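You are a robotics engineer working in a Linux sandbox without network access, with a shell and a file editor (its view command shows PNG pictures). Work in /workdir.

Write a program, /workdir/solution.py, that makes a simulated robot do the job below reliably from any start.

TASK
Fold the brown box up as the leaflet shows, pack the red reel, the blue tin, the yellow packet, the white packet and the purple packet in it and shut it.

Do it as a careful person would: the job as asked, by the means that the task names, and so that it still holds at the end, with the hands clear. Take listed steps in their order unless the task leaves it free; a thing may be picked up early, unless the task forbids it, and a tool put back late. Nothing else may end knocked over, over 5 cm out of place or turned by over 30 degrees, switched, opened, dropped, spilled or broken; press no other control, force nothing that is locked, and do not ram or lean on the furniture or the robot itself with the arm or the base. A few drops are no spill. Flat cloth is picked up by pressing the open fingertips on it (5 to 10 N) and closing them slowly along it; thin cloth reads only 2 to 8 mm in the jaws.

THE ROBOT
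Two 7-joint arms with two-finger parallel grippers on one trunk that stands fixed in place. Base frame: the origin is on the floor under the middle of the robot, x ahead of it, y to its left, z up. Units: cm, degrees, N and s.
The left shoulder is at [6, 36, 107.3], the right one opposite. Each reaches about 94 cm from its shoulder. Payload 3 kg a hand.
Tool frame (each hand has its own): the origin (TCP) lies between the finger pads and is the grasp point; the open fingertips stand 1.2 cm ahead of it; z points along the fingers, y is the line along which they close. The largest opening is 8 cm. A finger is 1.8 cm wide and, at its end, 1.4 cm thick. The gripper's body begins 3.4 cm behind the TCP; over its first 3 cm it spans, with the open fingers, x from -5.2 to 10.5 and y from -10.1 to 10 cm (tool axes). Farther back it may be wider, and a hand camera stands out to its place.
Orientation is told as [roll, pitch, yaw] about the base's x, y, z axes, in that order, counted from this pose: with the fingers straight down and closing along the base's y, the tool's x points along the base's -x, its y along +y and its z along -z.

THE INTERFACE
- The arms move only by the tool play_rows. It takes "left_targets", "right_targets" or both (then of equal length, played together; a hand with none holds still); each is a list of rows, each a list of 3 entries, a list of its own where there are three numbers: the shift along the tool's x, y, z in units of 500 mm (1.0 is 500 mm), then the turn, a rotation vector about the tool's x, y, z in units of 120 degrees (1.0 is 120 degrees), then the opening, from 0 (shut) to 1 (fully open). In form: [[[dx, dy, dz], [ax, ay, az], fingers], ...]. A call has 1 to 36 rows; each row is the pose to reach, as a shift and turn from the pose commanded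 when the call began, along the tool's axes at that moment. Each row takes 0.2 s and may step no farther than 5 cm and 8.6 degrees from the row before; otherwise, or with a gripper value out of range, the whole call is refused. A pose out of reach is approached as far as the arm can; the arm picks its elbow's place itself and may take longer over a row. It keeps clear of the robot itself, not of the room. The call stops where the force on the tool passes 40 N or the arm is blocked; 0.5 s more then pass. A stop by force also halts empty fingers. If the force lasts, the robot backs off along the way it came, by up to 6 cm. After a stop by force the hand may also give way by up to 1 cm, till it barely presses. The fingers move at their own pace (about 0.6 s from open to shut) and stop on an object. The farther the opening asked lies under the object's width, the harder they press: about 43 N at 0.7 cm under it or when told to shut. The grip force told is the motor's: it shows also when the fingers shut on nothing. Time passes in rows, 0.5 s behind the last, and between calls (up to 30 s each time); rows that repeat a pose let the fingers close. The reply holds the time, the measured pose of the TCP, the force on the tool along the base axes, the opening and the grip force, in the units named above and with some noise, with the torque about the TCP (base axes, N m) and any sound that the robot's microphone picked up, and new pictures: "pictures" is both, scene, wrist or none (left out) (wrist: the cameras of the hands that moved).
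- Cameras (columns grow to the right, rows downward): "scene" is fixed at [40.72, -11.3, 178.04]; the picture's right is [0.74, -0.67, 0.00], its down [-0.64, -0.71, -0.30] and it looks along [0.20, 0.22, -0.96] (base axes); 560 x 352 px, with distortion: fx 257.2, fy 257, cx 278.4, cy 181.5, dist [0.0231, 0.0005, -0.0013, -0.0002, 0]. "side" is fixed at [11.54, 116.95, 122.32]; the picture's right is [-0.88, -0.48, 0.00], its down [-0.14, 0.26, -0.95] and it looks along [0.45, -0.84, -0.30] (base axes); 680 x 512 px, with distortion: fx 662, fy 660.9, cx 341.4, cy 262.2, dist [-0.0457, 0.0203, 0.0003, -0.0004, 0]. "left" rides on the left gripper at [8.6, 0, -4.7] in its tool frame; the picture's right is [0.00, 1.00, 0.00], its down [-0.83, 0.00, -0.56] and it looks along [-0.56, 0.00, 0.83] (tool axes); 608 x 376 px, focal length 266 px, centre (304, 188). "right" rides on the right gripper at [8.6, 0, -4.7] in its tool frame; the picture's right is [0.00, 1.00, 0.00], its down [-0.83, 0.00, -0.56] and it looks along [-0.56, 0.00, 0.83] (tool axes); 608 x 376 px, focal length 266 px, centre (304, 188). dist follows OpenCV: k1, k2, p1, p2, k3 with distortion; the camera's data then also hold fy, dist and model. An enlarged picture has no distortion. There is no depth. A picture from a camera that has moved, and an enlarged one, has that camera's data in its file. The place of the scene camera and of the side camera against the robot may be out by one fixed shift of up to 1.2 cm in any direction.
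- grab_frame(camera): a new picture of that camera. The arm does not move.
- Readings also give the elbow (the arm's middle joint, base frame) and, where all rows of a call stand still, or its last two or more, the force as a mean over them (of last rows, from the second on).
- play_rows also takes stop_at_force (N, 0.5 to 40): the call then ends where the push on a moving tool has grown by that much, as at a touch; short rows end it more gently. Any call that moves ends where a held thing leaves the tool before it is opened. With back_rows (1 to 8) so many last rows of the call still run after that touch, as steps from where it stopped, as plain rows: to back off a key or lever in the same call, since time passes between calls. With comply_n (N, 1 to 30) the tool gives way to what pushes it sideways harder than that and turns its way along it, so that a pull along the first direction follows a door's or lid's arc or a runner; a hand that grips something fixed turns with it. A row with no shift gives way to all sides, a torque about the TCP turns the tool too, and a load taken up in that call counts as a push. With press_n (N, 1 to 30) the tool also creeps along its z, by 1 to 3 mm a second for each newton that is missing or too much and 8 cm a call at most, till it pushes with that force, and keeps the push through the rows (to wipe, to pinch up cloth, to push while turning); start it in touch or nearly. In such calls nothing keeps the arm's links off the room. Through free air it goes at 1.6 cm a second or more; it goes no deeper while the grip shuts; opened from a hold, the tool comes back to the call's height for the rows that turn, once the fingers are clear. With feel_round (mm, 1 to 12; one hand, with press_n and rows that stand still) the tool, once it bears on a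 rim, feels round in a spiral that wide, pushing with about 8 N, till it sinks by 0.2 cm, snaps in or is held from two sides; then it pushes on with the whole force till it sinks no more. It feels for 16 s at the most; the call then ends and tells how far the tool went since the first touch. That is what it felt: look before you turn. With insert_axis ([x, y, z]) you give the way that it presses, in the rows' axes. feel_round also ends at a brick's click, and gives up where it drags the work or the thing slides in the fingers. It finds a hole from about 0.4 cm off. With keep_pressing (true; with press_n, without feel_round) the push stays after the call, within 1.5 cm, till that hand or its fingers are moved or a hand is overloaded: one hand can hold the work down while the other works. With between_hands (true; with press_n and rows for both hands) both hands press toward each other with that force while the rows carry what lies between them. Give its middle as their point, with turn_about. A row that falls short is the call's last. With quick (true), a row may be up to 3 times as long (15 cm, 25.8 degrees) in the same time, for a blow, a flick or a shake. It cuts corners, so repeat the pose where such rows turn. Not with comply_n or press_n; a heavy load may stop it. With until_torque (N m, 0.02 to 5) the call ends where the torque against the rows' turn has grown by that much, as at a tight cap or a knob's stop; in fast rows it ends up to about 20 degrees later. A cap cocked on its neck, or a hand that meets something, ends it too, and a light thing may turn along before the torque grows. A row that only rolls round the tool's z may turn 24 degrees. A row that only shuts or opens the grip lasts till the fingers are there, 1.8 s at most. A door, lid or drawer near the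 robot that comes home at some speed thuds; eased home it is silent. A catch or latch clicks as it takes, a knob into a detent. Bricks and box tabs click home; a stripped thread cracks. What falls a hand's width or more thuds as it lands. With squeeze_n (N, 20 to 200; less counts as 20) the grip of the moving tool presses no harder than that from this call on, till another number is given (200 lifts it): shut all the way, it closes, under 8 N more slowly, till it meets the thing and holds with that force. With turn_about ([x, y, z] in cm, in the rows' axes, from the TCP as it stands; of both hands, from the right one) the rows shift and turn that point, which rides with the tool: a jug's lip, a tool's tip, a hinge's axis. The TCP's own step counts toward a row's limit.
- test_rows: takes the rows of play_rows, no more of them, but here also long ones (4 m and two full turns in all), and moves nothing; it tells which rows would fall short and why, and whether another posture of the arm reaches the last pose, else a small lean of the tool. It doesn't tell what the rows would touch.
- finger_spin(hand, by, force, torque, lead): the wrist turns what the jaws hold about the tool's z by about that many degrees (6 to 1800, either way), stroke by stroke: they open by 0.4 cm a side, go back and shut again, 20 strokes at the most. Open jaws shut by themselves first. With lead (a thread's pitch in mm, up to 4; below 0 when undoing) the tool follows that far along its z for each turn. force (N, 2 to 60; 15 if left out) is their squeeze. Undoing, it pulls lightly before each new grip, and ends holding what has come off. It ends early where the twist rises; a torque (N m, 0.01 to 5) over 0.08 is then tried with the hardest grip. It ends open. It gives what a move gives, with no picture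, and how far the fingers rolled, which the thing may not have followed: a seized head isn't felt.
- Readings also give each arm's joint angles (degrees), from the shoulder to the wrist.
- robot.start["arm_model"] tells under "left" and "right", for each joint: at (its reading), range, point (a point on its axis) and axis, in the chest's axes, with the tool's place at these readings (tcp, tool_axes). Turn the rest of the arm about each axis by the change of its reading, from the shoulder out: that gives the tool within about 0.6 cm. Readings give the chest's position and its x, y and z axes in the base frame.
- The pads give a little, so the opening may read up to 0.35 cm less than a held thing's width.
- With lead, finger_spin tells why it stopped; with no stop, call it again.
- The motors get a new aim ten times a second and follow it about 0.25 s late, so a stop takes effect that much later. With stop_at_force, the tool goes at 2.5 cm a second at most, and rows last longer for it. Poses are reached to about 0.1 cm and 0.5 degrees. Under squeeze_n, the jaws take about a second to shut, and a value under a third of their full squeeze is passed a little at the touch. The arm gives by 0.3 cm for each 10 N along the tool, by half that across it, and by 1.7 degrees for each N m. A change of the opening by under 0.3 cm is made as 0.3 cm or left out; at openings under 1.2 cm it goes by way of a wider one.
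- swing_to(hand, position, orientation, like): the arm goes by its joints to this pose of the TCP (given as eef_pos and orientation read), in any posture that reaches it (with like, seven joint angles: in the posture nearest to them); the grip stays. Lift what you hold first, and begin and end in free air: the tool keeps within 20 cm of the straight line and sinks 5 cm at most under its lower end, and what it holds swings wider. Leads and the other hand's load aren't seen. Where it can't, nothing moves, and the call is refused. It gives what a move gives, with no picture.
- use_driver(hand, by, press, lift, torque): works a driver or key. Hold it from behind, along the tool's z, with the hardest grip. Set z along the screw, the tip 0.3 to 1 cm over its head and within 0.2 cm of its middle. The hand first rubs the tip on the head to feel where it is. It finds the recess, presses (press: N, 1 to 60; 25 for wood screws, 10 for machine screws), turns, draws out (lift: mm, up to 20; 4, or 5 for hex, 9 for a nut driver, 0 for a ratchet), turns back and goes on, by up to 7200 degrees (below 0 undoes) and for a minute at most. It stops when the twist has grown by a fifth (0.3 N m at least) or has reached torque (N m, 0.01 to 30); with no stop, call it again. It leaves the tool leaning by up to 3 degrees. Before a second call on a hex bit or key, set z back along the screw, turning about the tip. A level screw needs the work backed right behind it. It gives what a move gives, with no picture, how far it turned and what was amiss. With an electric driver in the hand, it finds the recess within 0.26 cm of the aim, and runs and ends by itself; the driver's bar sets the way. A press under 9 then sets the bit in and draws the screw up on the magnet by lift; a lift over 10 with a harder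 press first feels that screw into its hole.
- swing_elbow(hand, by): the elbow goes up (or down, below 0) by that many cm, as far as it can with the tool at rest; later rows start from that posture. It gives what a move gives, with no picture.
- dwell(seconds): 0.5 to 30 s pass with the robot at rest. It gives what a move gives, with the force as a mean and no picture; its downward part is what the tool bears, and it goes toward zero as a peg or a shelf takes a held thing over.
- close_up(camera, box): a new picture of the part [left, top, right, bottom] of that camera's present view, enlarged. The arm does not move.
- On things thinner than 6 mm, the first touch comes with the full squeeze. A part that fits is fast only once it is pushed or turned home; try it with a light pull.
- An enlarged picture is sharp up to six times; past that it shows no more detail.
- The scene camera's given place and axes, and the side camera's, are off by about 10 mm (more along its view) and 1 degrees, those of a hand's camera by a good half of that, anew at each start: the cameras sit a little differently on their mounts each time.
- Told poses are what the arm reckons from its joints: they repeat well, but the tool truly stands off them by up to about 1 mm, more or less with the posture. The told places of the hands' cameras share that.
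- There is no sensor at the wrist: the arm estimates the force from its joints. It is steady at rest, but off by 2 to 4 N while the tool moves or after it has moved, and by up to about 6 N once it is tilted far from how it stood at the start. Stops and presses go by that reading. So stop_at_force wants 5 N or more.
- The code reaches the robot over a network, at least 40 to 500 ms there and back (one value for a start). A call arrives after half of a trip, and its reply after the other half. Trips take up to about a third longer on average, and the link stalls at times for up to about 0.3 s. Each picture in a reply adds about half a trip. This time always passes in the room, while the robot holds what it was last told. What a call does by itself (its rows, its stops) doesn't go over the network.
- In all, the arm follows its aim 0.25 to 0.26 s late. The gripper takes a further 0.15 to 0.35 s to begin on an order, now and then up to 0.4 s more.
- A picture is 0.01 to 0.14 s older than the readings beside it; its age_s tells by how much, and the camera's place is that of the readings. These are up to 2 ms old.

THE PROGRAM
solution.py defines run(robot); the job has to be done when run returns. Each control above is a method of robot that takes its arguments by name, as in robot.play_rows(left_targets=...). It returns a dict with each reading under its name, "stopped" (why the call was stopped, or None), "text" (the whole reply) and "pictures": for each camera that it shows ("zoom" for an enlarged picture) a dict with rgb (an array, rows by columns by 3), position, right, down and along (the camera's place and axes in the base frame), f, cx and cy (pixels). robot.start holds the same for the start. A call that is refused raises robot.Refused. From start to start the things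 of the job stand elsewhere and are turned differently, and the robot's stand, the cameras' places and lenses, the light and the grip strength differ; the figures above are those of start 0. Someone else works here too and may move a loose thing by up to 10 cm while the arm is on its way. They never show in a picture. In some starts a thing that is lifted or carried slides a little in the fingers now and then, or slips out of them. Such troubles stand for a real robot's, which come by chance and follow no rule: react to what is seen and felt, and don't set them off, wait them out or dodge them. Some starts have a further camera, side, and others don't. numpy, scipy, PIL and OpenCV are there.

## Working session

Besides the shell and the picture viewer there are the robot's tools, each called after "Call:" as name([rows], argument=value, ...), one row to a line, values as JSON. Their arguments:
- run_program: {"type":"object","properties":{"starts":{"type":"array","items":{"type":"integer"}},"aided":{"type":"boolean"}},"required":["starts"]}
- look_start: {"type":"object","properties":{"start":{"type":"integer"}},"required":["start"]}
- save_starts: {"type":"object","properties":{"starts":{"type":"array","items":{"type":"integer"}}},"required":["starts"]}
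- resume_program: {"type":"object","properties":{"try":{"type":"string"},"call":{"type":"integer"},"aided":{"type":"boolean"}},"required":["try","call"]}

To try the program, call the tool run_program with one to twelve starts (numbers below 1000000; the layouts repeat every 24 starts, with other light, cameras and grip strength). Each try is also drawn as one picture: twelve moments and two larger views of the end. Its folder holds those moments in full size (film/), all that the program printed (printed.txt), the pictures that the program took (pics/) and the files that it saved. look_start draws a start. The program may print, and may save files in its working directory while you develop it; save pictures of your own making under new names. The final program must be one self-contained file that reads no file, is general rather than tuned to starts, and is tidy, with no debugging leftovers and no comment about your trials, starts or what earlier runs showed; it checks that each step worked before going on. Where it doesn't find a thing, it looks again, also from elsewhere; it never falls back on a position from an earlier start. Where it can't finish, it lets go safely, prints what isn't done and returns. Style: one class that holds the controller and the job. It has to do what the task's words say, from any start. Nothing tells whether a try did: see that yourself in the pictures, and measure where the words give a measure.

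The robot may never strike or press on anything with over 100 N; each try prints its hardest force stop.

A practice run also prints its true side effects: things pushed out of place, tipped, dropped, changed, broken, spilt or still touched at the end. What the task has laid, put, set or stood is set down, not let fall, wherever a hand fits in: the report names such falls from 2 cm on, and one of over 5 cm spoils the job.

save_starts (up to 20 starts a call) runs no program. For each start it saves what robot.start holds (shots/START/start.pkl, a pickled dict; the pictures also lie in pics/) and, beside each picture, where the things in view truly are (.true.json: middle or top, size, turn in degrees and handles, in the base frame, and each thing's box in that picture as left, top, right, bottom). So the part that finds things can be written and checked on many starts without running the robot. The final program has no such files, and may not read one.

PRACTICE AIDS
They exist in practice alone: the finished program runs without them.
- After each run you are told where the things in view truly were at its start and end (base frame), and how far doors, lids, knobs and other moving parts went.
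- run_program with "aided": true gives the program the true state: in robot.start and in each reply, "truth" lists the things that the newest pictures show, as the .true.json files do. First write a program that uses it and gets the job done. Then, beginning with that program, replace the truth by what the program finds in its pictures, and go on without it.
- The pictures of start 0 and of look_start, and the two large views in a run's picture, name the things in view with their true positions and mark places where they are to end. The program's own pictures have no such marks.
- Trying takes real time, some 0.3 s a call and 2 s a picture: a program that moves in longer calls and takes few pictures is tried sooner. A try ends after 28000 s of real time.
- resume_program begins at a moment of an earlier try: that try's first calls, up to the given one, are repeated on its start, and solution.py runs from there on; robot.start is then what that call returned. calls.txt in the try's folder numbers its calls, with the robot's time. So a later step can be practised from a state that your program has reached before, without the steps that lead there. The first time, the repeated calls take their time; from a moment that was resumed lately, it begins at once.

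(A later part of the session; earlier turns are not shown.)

```bash
cd /workdir && cat dev/src/30_vision.py dev/src/35_items.py dev/wrap.py
```

```text
    # ---------------------------------------------------------------- pictures

    def develop(self, camera, picture):
        """Adds to a picture its colours relative to the table's."""
        rgb = cv2.GaussianBlur(picture["rgb"].astype(np.float32), (0, 0), 0.7)
        log = np.log(rgb + 6)
        chroma = log[..., [0, 2]] - log[..., [1]]
        sample = chroma[::3, ::3][log[::3, ::3, 1] > 3.8]
        tint = self.tints[camera]
        for radius in (0.13, 0.1, 0.07, 0.05):
            near = sample[np.linalg.norm(sample - tint, axis=1) < radius]
            if len(near) > 0.02 * len(sample):
                tint = np.median(near, axis=0)
        self.tints[camera] = tint
        chroma = (chroma - tint).astype(np.float32)
        warmth = rgb[..., 0] - np.exp(tint[0] - tint[1] + 0.05) * rgb[..., 2]
        card = (np.linalg.norm(chroma - CARD, axis=2) < 0.14) & (log[..., 1] > 3.0)
        colours = [thing[0] for thing in ITEMS.values()] + [np.multiply(CARD, k) for k in (0, 0.5, 1)]
        kind = np.argmin([np.sum((chroma - colour) ** 2, axis=2) for colour in colours], axis=0)
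        picture = dict(picture, camera=camera, chroma=chroma, kind=kind,
                       warmth=warmth.astype(np.float32), card=card.astype(np.float32),
                       axes=np.column_stack([picture[k] for k in ("right", "down", "along")]))
        picture["hidden"] = self.silhouette(picture, self.fingers(camera)) > 0
        picture["card"][picture["hidden"]] = np.nan
        return picture

    def fingers(self, camera):
        """The corners of the fingers that a camera has before it."""
        if camera not in HANDS:
            return []
        (position, axes), half = self.measured(camera), self.reading[f"{camera}_width"] / 2
        finger = np.array([(x, half + y, z) for x in (-1.3, 1.3)
                           for y, z in ((-0.4, 1.6), (1.7, 1.6), (3, -0.6), (3, -3), (-0.4, -3))])
        return [finger * (1, side, 1) @ axes.T + position for side in (1, -1)]

    def snap(self, *cameras):
        return [self.develop(camera, self.call("grab_frame", camera=camera)["pictures"][camera])
                for camera in cameras]

    def project(self, picture, points, mount=None):
        mount = self.mounts[picture["camera"]] if mount is None else mount
        tilt = Rotation.from_rotvec(mount[3:], degrees=True).as_matrix()
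        local = ((points - picture["position"]) @ picture["axes"] - mount[:3]) @ tilt
        depth = np.maximum(local[..., 2], 1.0)
        x, y = local[..., 0] / depth, local[..., 1] / depth
        if picture.get("dist") is not None:
            k1, k2, p1, p2, k3 = picture["dist"]
            r = x * x + y * y
            gain = 1 + k1 * r + k2 * r ** 2 + k3 * r ** 3
            x, y = (x * gain + 2 * p1 * x * y + p2 * (r + 2 * x * x),
                    y * gain + p1 * (r + 2 * y * y) + 2 * p2 * x * y)
        return np.stack([picture["cx"] + picture["f"] * x,
                         picture["cy"] + picture.get("fy", picture["f"]) * y], axis=-1)

    @staticmethod
    def sample(image, pixels, outside=np.nan):
        return cv2.remap(image, pixels.astype(np.float32), None, cv2.INTER_LINEAR,
                         borderValue=(outside,) * 4)

    def top_view(self, picture, image, grid, height, outside=np.nan):
        """An image of the picture as it lies on a level plane, at the grid's points."""
        points = np.dstack([grid, np.full(grid.shape[:2], height)])
        return self.sample(image, self.project(picture, points), outside)

    @staticmethod
    def grid(x0=25, x1=120, y0=-85, y1=85, cell=CELL):
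        return np.dstack(np.meshgrid(np.arange(x0, x1, cell), np.arange(y0, y1, cell),
                                     indexing="ij"))

    def silhouette(self, picture, bodies):
        mask = np.zeros(picture["card"].shape, np.uint8)
        for corners in bodies:
            hull = cv2.convexHull(np.int32(np.clip(self.project(picture, corners), -3e3, 3e3) * 8))
            cv2.fillConvexPoly(mask, hull, 1, shift=3)
        return mask.astype(np.float32)

    # ---------------------------------------------------------------- finding the box

    def outline(self, picture, trusted, reach):
        """Points on the box's outline, with their normals and places as found in the picture."""
        bodies = solids(self.angles)
        mask = self.silhouette(picture, [self.to_base(c) for c in bodies.values()])
        points, normals = [], []
        for name in trusted:
            pixels = self.project(picture, self.to_base(bodies[name]))
            hull = cv2.convexHull(pixels.astype(np.float32), returnPoints=False).ravel()
            for a, b in zip(hull, np.roll(hull, -1)):
                along = pixels[b] - pixels[a]
                count = int(min(np.linalg.norm(along), 400) / 4)
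                normal = unit((along[1], -along[0])) if count else None
                for share in (np.arange(count) + 0.5) / max(count, 1):
                    points.append(bodies[name][a] + share * (bodies[name][b] - bodies[name][a]))
                    normals.append(normal)
        if not points:
            return np.zeros((0, 3)), np.zeros((0, 2)), np.zeros((0, 2))
        points, normals = np.array(points), np.array(normals)
        pixels = self.project(picture, self.to_base(points))
        steps = np.arange(-reach - 4, reach + 4.1, 0.5)
        rays = pixels[:, None] + steps[:, None] * normals[:, None]
        free = self.sample(mask, rays[:, (steps >= 2) & (steps <= 6)]).max(axis=1) < 0.5
        slope = -np.gradient(ndimage.gaussian_filter1d(self.sample(picture["warmth"], rays), 1.5),
                             axis=1)
        card = self.sample(picture["card"], rays)
        fits = (card[:, :-16] + card[:, 2:-14] > 1) & (card[:, 14:-2] + card[:, 16:] < 1)
        score = np.nan_to_num(slope[:, 8:-8] * fits)
        best = score.argmax(axis=1) + 8
        rows = np.arange(len(points))
        before, peak, after = (slope[rows, best + k] for k in (-1, 0, 1))
        keep = free & (score.max(axis=1) > 1) & (peak >= before) & (peak > after)
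        shift = 0.25 * (after - before)[keep] / (2 * peak - before - after)[keep]
        found = pixels[keep] + (steps[best[keep]] + shift)[:, None] * normals[keep]
        return points[keep], normals[keep], found

    def fit_box(self, pictures, trusted, reaches=(20, 10, 5, 3), calibrate=False):
        """Fits the box's place to its outline; returns how many points agree with the fit.

        To calibrate, the cameras' places on their mounts are fitted too.
        """
        cameras = sorted({p["camera"] for p in pictures}) if calibrate else []
        spread = np.ravel([[1.0 if camera == "scene" else 0.5] * 6 for camera in cameras])

        def misses(values):
            mounts = {**self.mounts, **dict(zip(cameras, values[3:].reshape(-1, 6)))}
            out = [0.5 * values[3:] / spread]
            for picture, (points, normals, found) in zip(pictures, marks):
                pixels = self.project(picture, self.to_base(points, values[:3]),
                                      mounts[picture["camera"]])
                out.append(np.sum(normals * (pixels - found), axis=1))
            return np.concatenate(out)

        for reach in reaches:
            marks = [self.outline(picture, trusted, reach) for picture in pictures]
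            if sum(len(mark[0]) for mark in marks) < 20:
                return 0
            start = np.concatenate([self.box, *(self.mounts[camera] for camera in cameras)])
            result = least_squares(misses, start, loss="cauchy", f_scale=reach / 5, max_nfev=25)
            self.box = result.x[:3]
            self.mounts.update(zip(cameras, result.x[3:].reshape(-1, 6)))
        return int(np.sum(np.abs(result.fun) < 1.0))

    def search_box(self, pictures):
        """Finds the box roughly after it has been pushed some way."""
        grid, margin, options = self.grid(cell=1), 14, []
        seen = [np.pad(np.nan_to_num(self.top_view(p, p["card"], grid, self.table) - 0.4), margin)
                for p in pictures]
        for twist in range(-40, 41, 4):
            box = self.box + (0, 0, twist)
            bodies = [self.to_base(corners, box) for corners in solids(self.angles).values()]
            score = sum(cv2.matchTemplate(
                view, self.top_view(p, self.silhouette(p, bodies), grid, self.table, 0), cv2.TM_CCORR)
                for p, view in zip(pictures, seen))
            shift = np.subtract(np.unravel_index(score.argmax(), score.shape), margin)
            options.append((score.max(), box + (*shift, 0)))
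        self.box = max(options, key=lambda option: option[0])[1]

    def spot_blank(self, picture):
        """Finds the flat blank, and by its size the table's height, without any first guess."""
        cell, plane = 0.5, self.reading["chest position"][2] - 30
        grid, depth = self.grid(10, 130, -80, 80, cell), picture["position"][2] - plane
        seen = ndimage.binary_opening(self.top_view(picture, picture["card"], grid, plane, 0) > 0.5)
        blob = ndimage.binary_fill_holes(largest(ndimage.binary_closing(seen)))
        if not blob.any():
            return False
        model_grid = self.grid(-16, 16, -21, 36, cell)
        model = np.zeros(model_grid.shape[:2], np.uint8)
        for *_, outline in PANELS.values():
            cv2.fillConvexPoly(model, np.int32((outline - model_grid[0, 0])[:, ::-1] / cell * 8),
                               1, shift=3)
        shape = model_grid[ndimage.binary_erosion(model) > 0]
        scale = np.sqrt((len(shape) + model.sum()) / 2 / blob.sum())
        middle, below = grid[blob].mean(axis=0), picture["position"][:2]

        def overlap(yaw):
            points = middle + (shape - shape.mean(axis=0)) @ turn(Z, yaw)[:2, :2].T / scale
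            return ndimage.map_coordinates(blob, ((points - grid[0, 0]) / cell).T, order=0).mean()

        yaw = max(range(360), key=overlap)
        origin = below + (middle - below) * scale - turn(Z, yaw)[:2, :2] @ shape.mean(axis=0)
        self.box, self.table = vec(*origin, yaw), picture["position"][2] - depth * scale
        return overlap(yaw) > 0.9 and 0.6 < scale < 1.8

    def find_edge(self, pictures):
        """The x of the table's near edge."""
        grid, starts = self.grid(25, 75, -50, 50), []
        for picture in pictures:
            off = np.linalg.norm(self.top_view(picture, picture["chroma"], grid, self.table), axis=2)
            green = ndimage.binary_opening(off < 0.12, np.ones((9, 1)))
            first = green.argmax(axis=0)
            columns = np.flatnonzero(first > 4)
            columns = columns[np.isfinite(off[first[columns] - 4, columns])]
            starts.extend(grid[first[columns], columns, 0] - CELL / 2)
        starts = np.array(starts)
        support = np.abs(starts[:, None] - starts) < 0.4
        return float(starts[support[support.sum(axis=1).argmax()]].mean())


    # ---------------------------------------------------------------- finding the things

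    @staticmethod
    def covers(name, place, points, grow=0):
        """Which of the points a thing covers when it lies at (x, y, yaw)."""
        _, length, width, _, is_round = ITEMS[name]
        local = np.abs((points - place[:2]) @ turn(Z, place[2])[:2, :2])
        if is_round:
            return np.linalg.norm(local, axis=-1) < length / 2 + grow
        return (local[..., 0] < length / 2 + grow) & (local[..., 1] < width / 2 + grow)

    def likeness(self, name, pictures, grid, bottom):
        """How much each point of the grid looks like the thing, at its foot and at its top."""
        total, weights = 0, 1e-9
        for picture in pictures:
            kind = picture["kind"]
            image = np.where(kind == list(ITEMS).index(name), 1.0, 0.45 * (kind < len(ITEMS)))
            image = np.where(picture["hidden"], np.nan, image).astype(np.float32)
            view = np.minimum(*(self.top_view(picture, image, grid, bottom + height)
                                for height in (0, ITEMS[name][3])))
            offset = np.dstack([grid, np.full(view.shape, bottom)]) - picture["position"]
            weight = np.isfinite(view) / np.sum(offset ** 2, axis=2)
            total, weights = total + weight * np.nan_to_num(view), weights + weight
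        return (total / weights).astype(np.float32)

    def match(self, name, pictures, grid, allowed, bottom=0, step=15):
        """The thing's best place (x, y, yaw) on the allowed part of a grid, and its score."""
        cell = grid[1, 0, 0] - grid[0, 0, 0]
        reach = cell * np.ceil(5.5 / cell)
        around = self.grid(-reach, reach + cell / 2, -reach, reach + cell / 2, cell)
        likeness = cv2.GaussianBlur(self.likeness(name, pictures, grid, self.table + bottom),
                                    (0, 0), 0.3 / cell)
        best = (-1, None)
        for yaw in range(0, 1 if ITEMS[name][4] else 180, step):
            inside = self.covers(name, (0, 0, yaw), around)
            ring = self.covers(name, (0, 0, yaw), around, 1) & ~inside
            score = allowed * cv2.filter2D(likeness, -1, inside / inside.sum() - ring / ring.sum())
            if score.max() > best[0]:
                best = score.max(), vec(*grid[np.unravel_index(score.argmax(), score.shape)], yaw)
        return best

    def find_items(self, names, pictures):
        """Looks for the named things all over the table, the surest ones first."""
        grid = self.grid()
        allowed = self.ground & (grid[..., 0] > self.edge)
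        for name in set(self.items) - set(names):
            allowed &= ~self.covers(name, self.items[name], grid, 1)
        names = list(names)
        for name in names:
            self.items.pop(name, None)
        while names:
            found = {name: self.match(name, pictures, grid, allowed) for name in names}
            name = max(names, key=lambda n: found[n][0])
            if found[name][0] < 0.25:
                return
            self.items[name] = found[name][1]
            allowed &= ~self.covers(name, self.items[name], grid, 1)
            names.remove(name)

    def refine_item(self, name, pictures, radius=3, bottom=0):
        """Measures a thing's place again, near where it was; tells whether it is there."""
        x, y, _ = self.items[name]
        grid = self.grid(x - radius - 6, x + radius + 6, y - radius - 6, y + radius + 6, 0.1)
        allowed = np.linalg.norm(grid - (x, y), axis=2) < radius
        score, place = self.match(name, pictures, grid, allowed, bottom, step=2)
        if score > 0.3:
            self.items[name] = place
        return score > 0.3

    def map_table(self, pictures):
        """Maps where the table's top is, and where the leaflet stands on it."""
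        grid = self.grid()
        green = np.zeros(grid.shape[:2], bool)
        for picture in pictures:
            off = np.linalg.norm(self.top_view(picture, picture["chroma"], grid, self.table), axis=2)
            green |= ndimage.binary_opening(off < 0.1, iterations=3)
        top = (green | self.shadow([self.box], grid, 1.5)) & (grid[..., 0] > self.edge)
        top = cv2.morphologyEx(top.astype(np.uint8), cv2.MORPH_CLOSE, np.ones((37, 37))) > 0
        self.ground = largest(top)
        span = self.ground[grid[:, 0, 0] < self.edge + 25].mean(axis=0) > 0.15
        behind = ~self.ground & span & (grid[..., 0] > self.edge + 25)
        self.leaflet = largest(ndimage.binary_opening(behind, np.ones((25, 25))))

    def shadow(self, boxes, grid, grow=0, height=0):
        """Which points of a grid lie under panels of that height, with the box at any place given."""
        cell, mask = grid[1, 0, 0] - grid[0, 0, 0], np.zeros(grid.shape[:2], np.uint8)
        for corners in solids(self.angles).values():
            for box in boxes if corners[:, 2].max() > height else ():
                cells = (self.to_base(corners, box)[:, :2] - grid[0, 0])[:, ::-1] / cell
                cv2.fillConvexPoly(mask, cv2.convexHull(np.int32(cells * 8)), 1, shift=3)
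        return ndimage.distance_transform_edt(mask == 0) * cell <= grow


# ======== dev wrapper (not part of the final program) ========
import pickle, base64, traceback, json, builtins
np.set_printoptions(suppress=True, linewidth=200, precision=2)
def log(*a):
    with open('log.txt', 'a') as f: f.write(' '.join(str(x) for x in a) + '\n')
def hand_boxes(w):
    B=[(-2.2,2.2,-10.1,10.1,-6,-3.4),(-3.1,3.1,-10.1,10.1,-10,-6),(-5.2,-3,-1.3,1.3,-8.5,-4.5),(7.3,10.6,-1.4,1.4,-8.5,-5.2),(3,7.3,-.6,.6,-10.3,-7.3),(-4.2,4.2,-8.8,4.2,-15,-10),(-1,1,4,10,-12.5,-10),(-4.5,4.5,-4.5,4.5,-25,-15)]
    for k in(1,-1): B+=[(-.9,.9,*sorted((k*w/2,k*(w/2+1.18))),-.8,1.2),(-1.05,1.05,*sorted((k*w/2,k*(w/2+2.6))),-3.4,-.8)]
    return np.array(B).reshape(-1,3,2)
_G=np.array([(a,b,c) for a in(0,.5,1) for b in np.linspace(0,1,7) for c in(0,.5,1)])
def cloud(w):
    B=hand_boxes(w); return (B[:,None,:,0]+_G[None]*(B[:,None,:,1]-B[:,None,:,0])).reshape(-1,3)
def gap(a,b):
    if np.linalg.norm(a[0]-b[0])>45: return 9
    out=[]
    for (p,R,w),(q,S,v) in((a,b),(b,a)):
        P=(cloud(w)@R.T+p-q)@S; B=hand_boxes(v); D=np.maximum(B[None,:,:,0]-P[:,None],P[:,None]-B[None,:,:,1])
        out.append((np.linalg.norm(np.maximum(D,0),axis=2)+np.minimum(D.max(2),0)).min())
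    return min(out)
KEEP=('arms','mounts','tints','table','edge','ground','leaflet','box','angles','items')
def where():
    return '/'.join(f'{f.name}' for f in traceback.extract_stack() if hasattr(BoxPacker,f.name) and f.name not in('work','move','go','call','plan_rows','fold'))
class Dev(BoxPacker):
    n=0; trace=(); digits=0
    def __init__(s,robot):
        if STATE and 'arm_model' not in robot.start: robot.start['arm_model']=None
        super().__init__(robot); s.T={}; s.seen={}; s.dumps=0; s.upd(robot.start)
    def upd(s,r):
        for t in r.get('truth') or []: s.T[t['name']]=t
    def call(s,control,**a):
        r=super().call(control,**a); s.n+=1; s.upd(r)
        extra=[l for l in r['text'].split('\n') if l.strip() and not l.startswith(('t:','left_','right_','chest','left joints','right joints','stops so far','picture','Picture'))]
        if extra and control!='grab_frame': log(f'   #{s.n} ! {where()}:',' | '.join(extra)[:200])
        if control in('play_rows','dwell'):
            F=max(np.linalg.norm(r[h+'_contact_force']) for h in HANDS)
            if F>34: log(f'   #{s.n} force {F:.0f} in {where()}')
            if s.T and any(k in where() for k in s.trace) and 'travel' not in where(): s.tr(' '.join(f"{h[0]}{s.to_box(s.measured(h)[0]+s.measured(h)[1]@TIP).round(1)} F{(np.array(r[h+'_contact_force'])@s.box_axes()).round(0)} w{r[h+'_width']:.1f}" for h in HANDS if h+'_targets' in a),True)
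        return r
    def plan_rows(s,paths,step):
        rows=super().plan_rows(paths,step)
        if GUARD:
            g=min((gap(*[{**s.goal,**row}[h] for h in HANDS]),i) for i,row in enumerate(rows))
            if g[0]<1: log(f'   #{s.n+1} hands {g[0]:.1f} apart, row {g[1]}/{len(rows)} in {where()}')
            if s.edge:
                low=min([c[c[:,0]>s.edge-.3][:,2].min(initial=200) for row in rows for p,R,w in row.values() if p[2]<s.table+9 for c in[cloud(w)[:8*len(_G)]@R.T+p]],default=200)-s.table
                if low<.2: log(f'   #{s.n+1} body {low:.1f} over table in {where()}')
        return rows
    def tr(s,tag='',grab=False):
        if grab: s.call('grab_frame',camera='scene')
        ab=lambda n:''.join(w[0] if w in('left','right') else w[:2].title() for w in n[10:].split())
        ch={k:t['now'] for k,t in s.T.items() if 'now' in t and abs(t['now']-s.seen.get(k,0))>(.15 if s.digits else .9)}; s.seen.update(ch)
        b=s.T.get('brown box',{})
        log(f"  #{s.n} t{s.reading['t']:.0f} {tag}",*([b.get('centre'),b.get('yaw'),b.get('tilt')] if b else []),' '.join(f'{ab(k)}={v:.{s.digits}f}' for k,v in sorted(ch.items())))
    def snap(s,*c):
        P=super().snap(*c); s.raw=[({k:p[k] for k in('rgb','position','right','down','along','f','fy','cx','cy','dist','camera') if k in p}) for p in P]
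        if DUMP:
            s.dumps+=1
            pickle.dump(dict(pics=s.raw,reading={k:v for k,v in s.reading.items() if k not in('pictures','truth')},T=s.T,where=where(),step=s.step,state={k:getattr(s,k) for k in KEEP if k not in('ground','leaflet')}),open(f'snap{s.dumps:03d}.pkl','wb'))
        return P
    def fit_box(s,*a,**k):
        s.count=super().fit_box(*a,**k); return s.count
    def look(s,*a,**k):
        P=super().look(*a,**k); s.tr(f'look {s.box} n{s.count}'); return P
    def search_box(s,P): log('   search_box',s.count); return super().search_box(P)
    def search_item(s,n):
        log('   search',n); super().search_item(n); log('   found',s.items[n],s.T.get(n,{}).get('centre'))
    def withdraw(s):
        import sys; log(f'  #{s.n} WITHDRAW',sys.exc_info()[1],[f.name for f in traceback.extract_tb(sys.exc_info()[2])][-6:]); s.tr('',bool(s.T)); return super().withdraw()
    def refine_item(s,n,*a,**k):
        ok=super().refine_item(n,*a,**k); t=s.T.get(n); log(f'   #{s.n} {where().split("/")[-2]} {n}',ok,s.items[n],*([t['centre'],t['yaw'],t['tilt']] if t else [])); return ok
    def survey(s):
        super().survey(); s.tr(f'survey {s.box} table {s.table:.2f} edge {s.edge:.2f} n{s.count}'); log('  ',*[f'{n[0]}{p.round(0)}' for n,p in s.items.items()])
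    def fold(s,name,*a,**k):
        super().fold(name,*a,**k)
        t=s.T.get('brown box '+{'front':'front wall','back':'back wall','flap':'lid flap'}.get(name,name.replace('far','left').replace('near','right').replace('wing','lid wing')))
        if t and abs(t['now']-s.angles[name])>20: raise RuntimeError(f"dev: {name} at {t['now']}")
    def steps(s):
        def wrapped(i,name,step):
            def f():
                s.step=name
                pickle.dump((s.n,i,{k:getattr(s,k) for k in KEEP}),open(f'state{i:02d}.pkl','wb'))
                log(f"== {i} {name} (call {s.n}, t {s.reading['t']:.0f})"); step()
            return name,f
        return [wrapped(i,*x) for i,x in enumerate(super().steps())][FIRST:LAST]
def run(robot):
    d=Dev(robot); d.trace=TRACE
    if STATE:
        import zlib; d.n,_,st=pickle.loads(zlib.decompress(base64.b64decode(STATE))); vars(d).update(st)
    try: MAIN(d)
    except Exception: log(traceback.format_exc()); raise
    log(f"END call {d.n} t {d.reading['t']:.0f}")
MAIN=lambda d:d.work()
```

```bash
cd /workdir && cat dev/src/40_layout.py dev/src/60_pack.py; ls dev; ls runs | tail -12
```

```text
    # ---------------------------------------------------------------- looking about

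    def park(self, *hands):
        """Takes hands out to the sides, from where their cameras overlook the table."""
        height = self.reading["chest position"][2] - 5
        self.move({hand: [(vec(*self.goal[hand][0][:2], max(self.goal[hand][0][2], height)), None, None),
                          (vec(34, 58 * HANDS[hand], height), aim(vec(-1, -0.6 * HANDS[hand], 0)), 8)]
                   for hand in hands}, step=4)
        for hand in hands:
            self.spread_elbow(hand)

    def survey(self):
        """Finds the blank, the table and the things, and calibrates the cameras on the blank."""
        self.park(*HANDS)
        pictures = self.snap("scene", *HANDS)
        if not self.spot_blank(pictures[0]):
            self.go("left", (vec(60, 5, self.goal["left"][0][2] + 25), aim(-X, -30), 8))
            if not self.spot_blank(self.snap("left")[0]):
                raise RuntimeError("the blank is nowhere to be seen")
            self.park("left")
        self.feel_table()
        middle = np.clip(self.to_base(MIDDLE), (55, -10, 0), (68, 8, np.inf))
        for dx, dy, height, camera, lean in ((0, 21, 26, 90, 0), (2, 22, 22, 60, -8),
                                             (-6, 19, 20, 135, 16), (-10, 22, 24, 180, -18)):
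            with suppress(RuntimeError):
                self.move({hand: [(middle + (dx, side * dy, height),
                                   aim(level(side * camera), lean), 8)]
                           for hand, side in HANDS.items()}, step=4)
            pictures += self.snap(*HANDS)
        if self.fit_box(pictures, PANELS, (30, 20, 10, 5, 3, 3), calibrate=True) < 300:
            raise RuntimeError("the blank's outline can't be made out")
        self.edge = self.find_edge(pictures[3:7])
        self.map_table(pictures)
        self.find_items(ITEMS, pictures)
        for name in ITEMS:
            if name not in self.items:
                self.search_item(name)

    def feel_table(self):
        """Touches the blank's floor, which gives the table's height exactly."""
        hand = "left" if self.box[1] > 0 else "right"
        axes = aim(HANDS[hand] * Y) @ turn(Z, self.box[2])
        self.travel(**{hand: self.pose(5 * Z, axes, 0)})
        if not self.go(hand, self.pose(-5 * Z, axes), step=0.4, stop_at_force=8):
            raise RuntimeError("the table can't be felt")
        self.table = self.measured(hand)[0][2] - TIP[2] - THICK
        self.lift(hand)

    def search_item(self, name):
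        """Looks for a thing from one place after another."""
        for x, y, camera in ((0, 0, 0), (25, 35, 180), (8, 42, 90), (22, 26, 90)):
            if y:
                self.travel(**{hand: (vec(min(self.edge + x, 72), side * y, self.table + 24),
                                      aim(level(side * camera)), 8) for hand, side in HANDS.items()})
            else:
                self.park(*HANDS)
            self.find_items([name], self.snap("scene", *HANDS))
            if name in self.items:
                return
        raise RuntimeError(f"the {name} is nowhere to be seen")

    def look(self):
        """Takes the hands to either end of the box, and finds the box again in their pictures."""
        middle = self.to_base(MIDDLE)
        self.travel(**{hand: (middle + (2, 23 * side, 22), aim(side * Y), 8)
                       for hand, side in HANDS.items()})
        pictures = self.snap("scene", *HANDS)
        trusted = self.trusted()
        if self.fit_box(pictures, trusted) < 40:
            self.search_box(pictures)
            if self.fit_box(pictures, trusted) < 30:
                raise RuntimeError("the box can't be made out")
        return pictures

    def trusted(self):
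        """The panels that lie flat or are locked upright."""
        names = []
        for name, (parent, *_) in PANELS.items():
            if self.angles.get(name, 0) in (0, 90) and (parent is None or parent in names):
                names.append(name)
        return names

    # ---------------------------------------------------------------- dragging the blank

    def route(self):
        """The box's way to its working place, where it overhangs the edge, as legs of places."""
        twist = wrap(120 - self.box[2]) + 60
        count = max(1, int(np.ceil(abs(twist) / 45)))
        stops = [vec(*self.to_base(MIDDLE)[:2], self.box[2])]
        stops += [vec(self.edge + (INSET if leg == count else 8), LATERAL - MIDDLE[1],
                      self.box[2] + twist * leg / count) for leg in range(1, count + 1)]
        return [[place - turn(Z, place[2]) @ MIDDLE
                 for place in np.linspace(start, start + 1.05 * (end - start), 9)]
                for start, end in zip(stops, stops[1:])]

    def drag(self, places):
        """Presses on the card with both hands and draws it through the places."""
        spots = [(x, y, THICK) for x in range(-6, 5, 2) for y in range(17, 28, 2)]
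        spots += [(x, -8.3, 5.6) if self.angles.get("front") else (x, -17, THICK) for x in (-4, 0, 4)]
        if not self.angles:
            spots += [(x, y, THICK) for x in range(-13, 14, 2) for y in range(-12, 13, 2)]
        spots = np.array(spots, float)
        tracks = np.array([self.to_base(spots, place) for place in places])
        middle = np.mean([self.to_base(MIDDLE, place) for place in places], axis=0)
        chosen = {}
        for hand, side in HANDS.items():
            reach = np.linalg.norm((tracks - self.shoulder(hand))[..., :2], axis=2).max(axis=0)
            offset = tracks.mean(axis=0) - middle
            merit = -abs(side * offset[:, 1] - 16) - 0.5 * abs(offset[:, 0] - 1)
            usable = (tracks[..., 0].min(axis=0) > self.edge + 3) & (reach < 77)
            chosen[hand] = spots[np.argmax(merit - 100 * ~usable)]
        apart = (chosen["left"] - chosen["right"]) * (1, 1, 0)

        def pressing(hand, depth):
            return self.pose(chosen[hand] - depth * Z, aim(HANDS[hand] * apart), 0)

        self.travel(**{hand: pressing(hand, -1) for hand in HANDS})
        self.move({hand: [pressing(hand, 0.45)] for hand in HANDS}, step=0.4, hold=1)
        paths = {hand: [] for hand in HANDS}
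        for self.box in places:
            for hand in HANDS:
                paths[hand].append(pressing(hand, 0.45))
        self.move(paths, step=0.9, hold=1)
        self.lift(*HANDS)

    def lay_out(self):
        """Brings the box to its working place."""
        for _ in range(10):
            askew = max(abs(self.overhang(y) - INSET) for y in (-10, 33))
            if askew < 1.2 and cos(self.box[2]) < -0.9 and abs(self.box[1] - LATERAL) < 2:
                return
            route = self.route()
            swept = self.shadow([place for leg in route for place in leg], self.grid(cell=1), 5)
            for name in self.by_nearness():
                if self.under(name, swept):
                    self.stow(name, swept | self.work_area())
            self.drag(route[0])
            self.look()
        raise RuntimeError("the box can't be drawn to the table's edge")

    # ---------------------------------------------------------------- sliding the things

    def hand_for(self, name):
        return "left" if self.items[name][1] > -3 else "right"

    def by_nearness(self):
        """The things, those that are farthest from the middle of the table first."""
        return sorted(self.items, key=lambda name: -abs(self.items[name][1]))

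    def under(self, name, area):
        """Whether a thing's middle lies in an area, given on a grid of 1 cm."""
        row, column = np.round(self.items[name][:2] - self.grid()[0, 0]).astype(int)
        return area[row, column]

    def work_area(self):
        """Where a thing's middle may not lie while the hands work on the box."""
        x, y = np.moveaxis(self.grid(cell=1) - (self.edge + INSET, LATERAL), 2, 0)
        return ((-41 < y) & (y < 25) & (x < 21)) | ((-27 < y) & (y < 8)) | ((-48 < y) & (y < 35) & (x < 8))

    def clearances(self, name):
        """For each point of the table, how far a thing there would be from all that matters."""
        grid, step = self.grid(cell=1), int(1 / CELL)
        others = np.zeros(grid.shape[:2], bool)
        for other in set(self.items) - {name}:
            others |= self.covers(other, self.items[other], grid)
        free = {"rim": self.ground[::step, ::step], "leaflet": ~self.leaflet[::step, ::step],
                "box": ~self.shadow([self.box], grid), "others": ~others,
                "walls": ~self.shadow([self.box], grid, height=4)}
        gaps = {key: ndimage.distance_transform_edt(mask) for key, mask in free.items()}
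        gaps["shoulder"] = np.linalg.norm(grid - self.shoulder(self.hand_for(name))[:2], axis=2)
        return gaps

    def handy(self, name, spare=0):
        """Where on the table a thing can be gripped from above."""
        gaps = self.clearances(name)
        return ((gaps["shoulder"] < 77 - spare) & (gaps["leaflet"] > 10 + spare)
                & (gaps["walls"] > 9 + spare) & (gaps["box"] > 2 + spare) & (gaps["others"] > 5 + spare) & (gaps["rim"] > 2 + 2 * spare))

    def way_out(self, name, taken):
        """The shortest way past all else to a handy place outside the taken area."""
        gaps = self.clearances(name)
        cost = 1 + sum(np.maximum(5.5 - gaps[key], 0) ** 2 for key in ("rim", "box", "others"))
        cost += np.maximum(8 - gaps["leaflet"], 0) + np.maximum(gaps["shoulder"] - 82, 0)
        distance = np.where(self.handy(name, 2.5) & ~ndimage.binary_dilation(taken, iterations=2),
                            0, np.inf)
        plus = ndimage.generate_binary_structure(2, 1)
        for _ in range(80):
            distance = np.minimum.reduce([distance, ndimage.minimum_filter(distance, 3) + 1.4 * cost,
                                          ndimage.minimum_filter(distance, footprint=plus) + cost])
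        origin = self.grid()[0, 0]
        cells = [np.round(self.items[name][:2] - origin).astype(int)]
        if np.isinf(distance[tuple(cells[0])]):
            raise RuntimeError(f"there is no room for the {name}")
        while distance[tuple(cells[-1])] > 0:
            row, column = cells[-1]
            near = distance[row - 1:row + 2, column - 1:column + 2]
            cells.append(cells[-1] + np.unravel_index(near.argmin(), near.shape) - 1)
        way = ndimage.uniform_filter1d(np.array(cells, float), 3, axis=0, mode="nearest")
        return self.items[name][:2] + way - way[0]

    def home_in(self, name, hand, pose, bottom=0):
        """Hovers over a thing till it lies where the hand's camera last saw it."""
        for _ in range(5):
            expected = self.items[name].copy()
            hover = pose(self.items[name])
            self.travel(10, **{hand: self.above(hover, 10)})
            if not self.refine_item(name, self.snap(hand), 12, bottom):
                return False
            if np.linalg.norm((self.items[name] - expected)[:2]) < 1.5:
                return True
        return False

    def slide(self, name, hand, plan, bottom=0):
        """Presses a fingertip on a thing and draws it along the planned way, if it is there."""
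        def on_top(place, depth=0.25):
            inward = self.shoulder(hand)[:2] - place[:2]
            reach = np.linalg.norm(inward)
            point = vec(*(place[:2] + inward / reach * np.clip(reach - 85, 0, 1.2)),
                        self.table + bottom + ITEMS[name][3] - depth)
            axes = aim(-X, lean, vec(*inward, 0))
            return point - axes @ (HEEL if lean else TIP), axes, 0

        farthest = np.linalg.norm(plan() - self.shoulder(hand)[:2], axis=1).max()
        lean = np.clip(2.6 * (farthest - 74), 0, 31)
        if not self.home_in(name, hand, on_top, bottom):
            return self.search_item(name)
        way = plan()
        self.go(hand, on_top(way[0], -1))
        self.go(hand, on_top(way[0]), step=0.3, hold=1)
        self.go(hand, *map(on_top, way), step=0.3, hold=1, stop_at_force=20)
        self.lift(hand, height=10)
        self.items[name][:2] = way[-1]
        if not self.refine_item(name, self.snap(hand), 12, bottom):
            self.search_item(name)

    def stow(self, name, taken):
        """Slides a thing out of the taken area, to where it can be picked up."""
        for _ in range(4):
            if self.under(name, self.handy(name) & ~taken):
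                return
            hand = self.hand_for(name)
            self.park(*(set(HANDS) - {hand}))
            self.slide(name, hand, partial(self.way_out, name, taken))
        raise RuntimeError(f"the {name} can't be slid out of the way")

    # ---------------------------------------------------------------- packing

    def span(self, name):
        """The thing's size between the fingers."""
        return ITEMS[name][1 if SLOTS[name][1] is Y else 2]

    def grasp(self, name, hand, place):
        """The pose in which the hand holds a thing that lies on the table."""
        natural = 180 - 50 * HANDS[hand]
        if ITEMS[name][4]:
            cameras = natural + np.arange(-75, 76, 15)
        else:
            camera = place[2] + (90 if SLOTS[name][1] is Y else 0)
            cameras = [natural + wrap(camera - natural, 180)]
        others = [self.items[other][:2] for other in self.items if other != name]

        def crowding(camera):
            fingers = [place[:2] + 4.5 * level(camera + k)[:2] for k in (90, -90)]
            gap = min((np.linalg.norm(f - o) for f in fingers for o in others), default=9)
            return abs(camera - natural) + 100 * max(7 - gap, 0)

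        axes = aim(level(min(cameras, key=crowding)))
        return vec(*place[:2], self.table + 0.85 + 1.2), axes, min(self.span(name) + 2.4, 8)

    def pick(self, name, hand):
        if not self.home_in(name, hand, partial(self.grasp, name, hand)):
            raise RuntimeError(f"the {name} isn't where it was")
        pose = self.grasp(name, hand, self.items[name])
        self.go(hand, self.above(pose, 4))
        if self.go(hand, pose, step=0.5, stop_at_force=8):
            raise RuntimeError(f"something is in the way of the {name}")
        self.go(hand, (None, None, 0), hold=7, squeeze_n=20)
        self.carrying = True
        self.lift(hand, height=4.6, step=1)
        self.check_grip(name, hand)

    def check_grip(self, name, hand):
        if abs(self.reading[f"{hand}_width"] - self.span(name) + 0.1) > 0.6:
            raise RuntimeError(f"the {name} isn't in the fingers")

    def put(self, name, hand):
        """Carries a thing low over the table and round the lid, and sets it down in its slot."""
        slot, closing = SLOTS[name]
        axes = aim(HANDS[hand] * (X if closing is Y else -Y))
        start = self.to_box(self.goal[hand][0])
        way = []
        if start[1] > 4:
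            lane = aim(-X)
            way += [self.pose((min(start[0], -10), max(start[1], 30), 3.4), lane),
                    self.pose((-17.5, 26, 7.5), lane), self.pose((-17.5, 4, 7.5), lane),
                    self.pose((-11, -4, 7.5), lane)]
        elif start[1] < -24:
            way += [self.pose((np.clip(start[0], -12, -2), -22, 3.4), axes),
                    self.pose((np.clip(slot[0], -12, -2), -15, 7.5), axes)]
        else:
            way += [self.above(self.goal[hand], 8.7)]
        self.go(hand, *way, self.pose((*slot, 7.5), axes), step=2.5)
        self.check_grip(name, hand)
        self.go(hand, self.pose((*slot, THICK + 3.3), axes), step=1.5)
        self.go(hand, self.pose((*slot, THICK + 0.8), axes), step=0.3, stop_at_force=6)
        self.carrying = False
        self.grip(hand, self.span(name) + 0.7)
        self.lift(hand, step=1.5)
        self.items[name] = vec(*self.to_base((*slot, 0))[:2], 0)

    def packed(self, name):
        """Whether a thing lies in the box, clear of where the wings and the flap go."""
        grid = self.grid(-16, 16, -16, 16, 0.2)
        under = grid[self.covers(name, self.items[name], self.to_base(np.dstack([grid, grid[..., 0] * 0]))[..., :2])]
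        return len(under) > 0 and (under.min(axis=0) > (-9.1, -7.2)).all() and (under.max(axis=0) < (9.1, 8.1)).all()

    def pack(self, name):
        for _ in range(5):
            self.stow(name, np.zeros(self.grid(cell=1).shape[:2], bool))
            hand = self.hand_for(name)
            self.park(*(set(HANDS) - {hand}))
            try:
                self.pick(name, hand)
                self.put(name, hand)
                self.look()
                if self.refine_item(name, self.snap("left", "scene"), 4, THICK) and self.packed(name):
                    return
            except RuntimeError:
                self.withdraw()
            self.search_item(name)
            if self.packed(name):
                return
        raise RuntimeError(f"the {name} isn't in the box")
build.py
dry.py
dump.py
e1.py
e10.py
e11.py
e12.py
e13.py
e14.py
e15.py
e16.py
e17.py
e18.py
e19.py
e2.py
e20.py
e21.py
e22.py
e3.py
e4.py
e5.py
e6.py
e7.py
e8.py
e9.py
geo.py
last.sh
lib.py
lib2.py
m0.png
m1.png
mont.py
off.py
ortho.py
outline.py
s1.py
s2.py
s3.py
s4.py
s5.py
s6.py
src
sub.py
sum.py
t.png
t_cal.py
t_col.py
t_items.py
tile.py
wrap.py
xt.py
049_start18
050_start18
051_start18
052_start18
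052_start9
053_start18
054_start18
054_start9
055_start9
056_start9
057_start9
058_start9
```

```bash
cd /workdir && cat runs/055_start9/log.txt | tail -75 | cut -c1-170; echo ------; cat runs/058_start9/log.txt | cut -c1-200 | tail -30
```

```text
== 9 fold the front (call 225, t 510)
  #229 t518 r[-0.  10.   0.2] F[ 8.  6. 21.] w8.0 [56.3, 2.1, 74.1] 180.0 0 lBaEa=95 lFrEa=84 lLiWi=1 lSi=78 rBaEa=92 rFrEa=84 rSi=78
  #231 t526 l[ 12.5 -12.2   9.3] F[-1. -4. -3.] w7.9 [56.4, 2.1, 74.1] 180.0 0 InWa=7 WaTo=8
  #233 t529 l[ 12.5 -22.4   5. ] F[-0.  0. -1.] w7.9 [56.4, 2.1, 74.1] 180.0 0 InWa=1 WaTo=1
  #237 t540 l[  0.1 -13.3   8.9] F[ 0. -3. -2.] w5.5 [56.4, 2.1, 74.2] 180.0 0 FrWa=82 InWa=4 lFrEa=87 rFrEa=87 WaTo=5
  #239 t545 l[ 0.1 -7.   5.3] F[ 6. -5. 21.] w5.5 [56.4, 2.1, 74.1] 180.0 0 FrWa=95 InWa=30 lFrEa=118 rFrEa=120 WaTo=46
  #241 t548 l[ 0. -7.  5.] F[ 7. -4. 28.] w5.6 [56.4, 2.1, 74.1] 180.0 0 InWa=36 lFrEa=119 rFrEa=122 WaTo=44
  #243 t553  [56.5, 2.1, 74.1] 180.0 0 FrWa=94 InWa=41 lFrEa=121 rFrEa=123 WaTo=45
  #245 t555 l[ 0.  -7.6  5.3] F[-2. -2.  0.] w5.5 [56.5, 2.1, 74.1] 180.0 0 FrWa=90 InWa=36 lFrEa=100 rFrEa=101
  #247 t557 l[ 0.1 -8.6  6.2] F[-1.  2.  0.] w5.5 [56.5, 2.1, 74.1] 180.0 0 FrWa=83 InWa=32 lFrEa=88 rFrEa=88 WaTo=40
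  #249 t560 l[  0.1 -10.3   7.3] F[-2. -1. -1.] w5.5 [56.5, 2.1, 74.1] 180.0 0 FrWa=75 InWa=29 lFrEa=86 rFrEa=86 WaTo=34
  #251 t562 l[ 0.1 -9.5  6.3] F[ 0. -1.  4.] w5.5 [56.5, 2.1, 74.1] 180.0 0 FrWa=76 InWa=34 WaTo=42
  #253 t565 l[ 0.1 -9.   5.4] F[-1. -2.  4.] w5.5 [56.5, 2.1, 74.1] 180.0 0 InWa=40 lFrEa=87 WaTo=51
  #255 t567 l[ 0.  -8.3  4.7] F[ 2.  2. 14.] w5.6 [56.5, 2.1, 74.1] 180.0 0 FrWa=83 InWa=58 lFrEa=95 rFrEa=94 WaTo=41
  #257 t570 r[-0.  22.   9.4] F[ 1. -1. -1.] w8.0 [56.5, 2.1, 74.1] 180.0 0 InWa=61 lFrEa=94 lSi=82 rFrEa=94 rSi=82
  #259 t572 l[-0.  -8.2  4.4] F[ 2. -0.  9.] w5.5 [56.6, 2.5, 74.1] 180.0 0 FrWa=91 InWa=66 lFrEa=104 lSi=87 rFrEa=104 rSi=87 WaTo=43
  #261 t575 l[ 0.  -8.4  4.4] F[-0. -2.  5.] w5.5 [56.5, 2.6, 74.1] -180.0 0 InWa=71 lFrEa=94 lSi=84 rFrEa=94 rSi=84 WaTo=48
  #263 t577 l[-0.  -7.6  3.7] F[ 1. -4. 11.] w3.1 [56.5, 2.5, 74.1] 180.0 0 InWa=88 lFrEa=93 Li=-1 rFrEa=93 WaTo=46
   #264 ! roll_front: stopped in row 3 (left hand): the held thing left the tool; the commanded pose is now the measured one
  #265 t579 l[-0.1 -7.8  3.3] F[ 1. -2.  0.] w2.4 [56.6, 2.3, 74.2] -180.0 0 FrWa=89 InWa=104 lFrEa=90 lSi=86 rFrEa=90 rSi=86
  #267 t581 l[-0.1 -7.7  2.9] F[-1. -5.  7.] w2.4 [56.6, 2.3, 74.1] -180.0 0 FrWa=90 InWa=106 lFrEa=91 rFrEa=91
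  #269 t584 l[-0.1 -7.9  2.4] F[ 0. -4. 10.] w2.0 [56.6, 2.2, 74.1] -180.0 0 InWa=112 lSi=87 rSi=87 WaTo=50
  #271 t586 l[-0.  -7.8  1.4] F[ 1. -5.  3.] w2.1 [56.5, 2.1, 74.1] -180.0 0 InWa=119 lFrEa=90 rFrEa=90 WaTo=45
  #273 t589 l[-0.1 -7.6  1.3] F[ 8. -7. 26.] w2.8 [56.5, 2.1, 74.1] -180.0 0 InWa=99 lFrEa=90 rFrEa=90 WaTo=60
  #275 t591 l[-0.1 -7.4  1. ] F[ 8. -6. 25.] w2.8 [56.5, 2.1, 74.1] -180.0 0 InWa=70 lSi=89 rSi=89 WaTo=89
  #277 t596  [56.6, 2.1, 74.1] -180.0 0 
  #279 t599 l[ 0.  -7.4  1.7] F[ 0. -1. -1.] w2.8 [56.5, 2.1, 74.4] -180.0 2 FrWa=88 InWa=85 lFrEa=90 lSi=88 rFrEa=90 rSi=88 WaTo=72
  #281 t602 l[-0.  -8.1  1.7] F[ 0.  0. -0.] w1.3 [56.5, 2.0, 74.4] 180.0 2 BaWa=2 FrWa=90 InWa=106 WaTo=70
  #283 t605 l[-0.1 -8.   1.2] F[ 6. -5. 22.] w1.3 [56.6, 1.9, 74.1] 180.0 0 
  #285 t607 l[-0.2 -8.1  1.2] F[ 6. -2. 22.] w1.0 [56.6, 1.9, 74.2] 180.0 0 InWa=109
  #287 t610 l[-0.2 -8.2  1.2] F[ 0. -3.  1.] w3.0 [56.6, 1.9, 74.1] -180.0 0 
  #289 t613 l[-0.  -8.3  1.7] F[-1. -1. -2.] w3.0 [56.6, 2.0, 74.1] -180.0 0 
  #291 t617 l[-0.1 -8.1  1.2] F[ 9. -8. 29.] w3.0 [56.7, 1.9, 74.1] -180.0 0 InWa=108
  #293 t620 l[-0.  -7.5  1.7] F[ 0. -1.  1.] w2.7 [56.6, 2.1, 74.3] 180.0 1 FrWa=88 InWa=91 WaTo=68
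  #295 t623 l[ 0.  -8.   1.7] F[-1. -2. -0.] w1.3 [56.6, 2.0, 74.3] 180.0 1 FrWa=90 InWa=104 WaTo=71
  #297 t626 l[-0.1 -8.   1.2] F[ 7. -7. 23.] w1.4 [56.6, 2.0, 74.1] 180.0 0 
  #299 t628 l[-0.2 -8.1  1.2] F[ 5. -3. 25.] w1.2 [56.7, 2.0, 74.2] 180.0 0 InWa=108
  #301 t632 l[-0.2 -8.2  1.2] F[ 1. -2.  1.] w3.0 [56.7, 2.8, 74.1] 180.0 0 FrWa=88 InWa=90 WaTo=67
  #303 t635 l[-0.  -8.3  1.8] F[ 1. -2. -1.] w3.0 [56.6, 3.1, 74.5] 180.0 2 InWa=84 WaTo=71
  #305 t638 l[-0.1 -8.1  1. ] F[ 6. -4. 26.] w3.0 [56.7, 2.9, 74.1] 180.0 0 InWa=71 WaTo=86
   #306 ! roll_front/latch_front: stopped in row 5 (left hand): the held thing left the tool; the commanded pose is now the measured one
  #307 t641 l[-0.1 -7.9  1.1] F[ 1. -3.  2.] w2.9 [56.6, 2.6, 74.1] 179.0 0 InWa=81 WaTo=77
  #309 t644 l[-0.  -7.4  1.6] F[ 0. -4. -2.] w2.8 [56.6, 2.1, 74.3] 180.0 1 InWa=87 WaTo=70
  #311 t646 l[ 0.  -8.   1.6] F[-0. -0. -0.] w1.3 [56.6, 2.0, 74.2] -180.0 1 FrWa=90 InWa=106 WaTo=69
  #313 t650 l[-0.1 -8.   1.2] F[ 6. -3. 22.] w1.3 [56.7, 2.0, 74.1] -180.0 0 
  #315 t652 l[-0.2 -8.1  1.2] F[ 4. -2. 24.] w1.0 [56.7, 2.0, 74.1] -180.0 0 InWa=109
  #317 t655 l[-0.2 -8.1  1.2] F[ 0. -0.  1.] w3.0 [56.7, 1.9, 74.1] -180.0 0 
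  #319 t658 l[-0.  -8.2  1.7] F[ 1. -2. -2.] w3.0 [56.7, 1.9, 74.1] -180.0 0 
  #321 t662 l[-0.2 -8.1  1.2] F[11. -7. 29.] w3.0 [56.8, 1.9, 74.1] -180.0 0 
  #323 t665 l[ 0.  -8.3 10.7] F[ 2. -1.  0.] w3.0 [56.8, 1.9, 74.1] -180.0 0 
  #328 t672 look [ 56.92   2.01 180.09] n438 [56.8, 1.9, 74.1] -180.0 0 
END call 328 t 672
------
  #229 t683 (-8.33, 1.5, 0) l[-0.   -8.28  2.07] F[ 2. -4. 12.] w0.93 [56.8, 1.8, 74.1] -180.0 0 FrWa=90.0 InWa=109.8 lBaEa=94.1 lFrEa=89.6 lLiWi=1.3 lSi=88.4 Li=-1.7 LiFl=0.3 rBaEa=91.1 rFrEa=89.6 rS
   #230 ! : stopped in row 7 (left hand): the force on the tool passed its limit at 47 N (the readings are from after the stop); the commanded pose is now the measured one
Traceback (most recent call last):
  File "solution.py", line 1359, in run
    try: MAIN(d)
         ~~~~^^^
  File "solution.py", line 1376, in MAIN
    at(-8.33,1.5,0,6); at(-8.33,-.3,0); at(-8.33,-.3,1.5); at(-8.33,2,3)
                       ~~^^^^^^^^^^^^^
  File "solution.py", line 1374, in at
    def at(y,z,w,hold=3): s.go('left',s.pose((0,y,z),aim(X),w),step=.25,hold=hold); st(s,(y,z,w),'left')
                          ~~~~^^^^^^^^^^^^^^^^^^^^^^^^^^^^^^^^^^^^^^^^^^^^^^^^^^^^
  File "solution.py", line 286, in go
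    return self.move({hand: poses}, **options)
           ~~~~~~~~~^^^^^^^^^^^^^^^^^^^^^^^^^^
  File "solution.py", line 281, in move
    raise RuntimeError("a pose is out of reach" if short else "a hand was stopped")
RuntimeError: a hand was stopped
```

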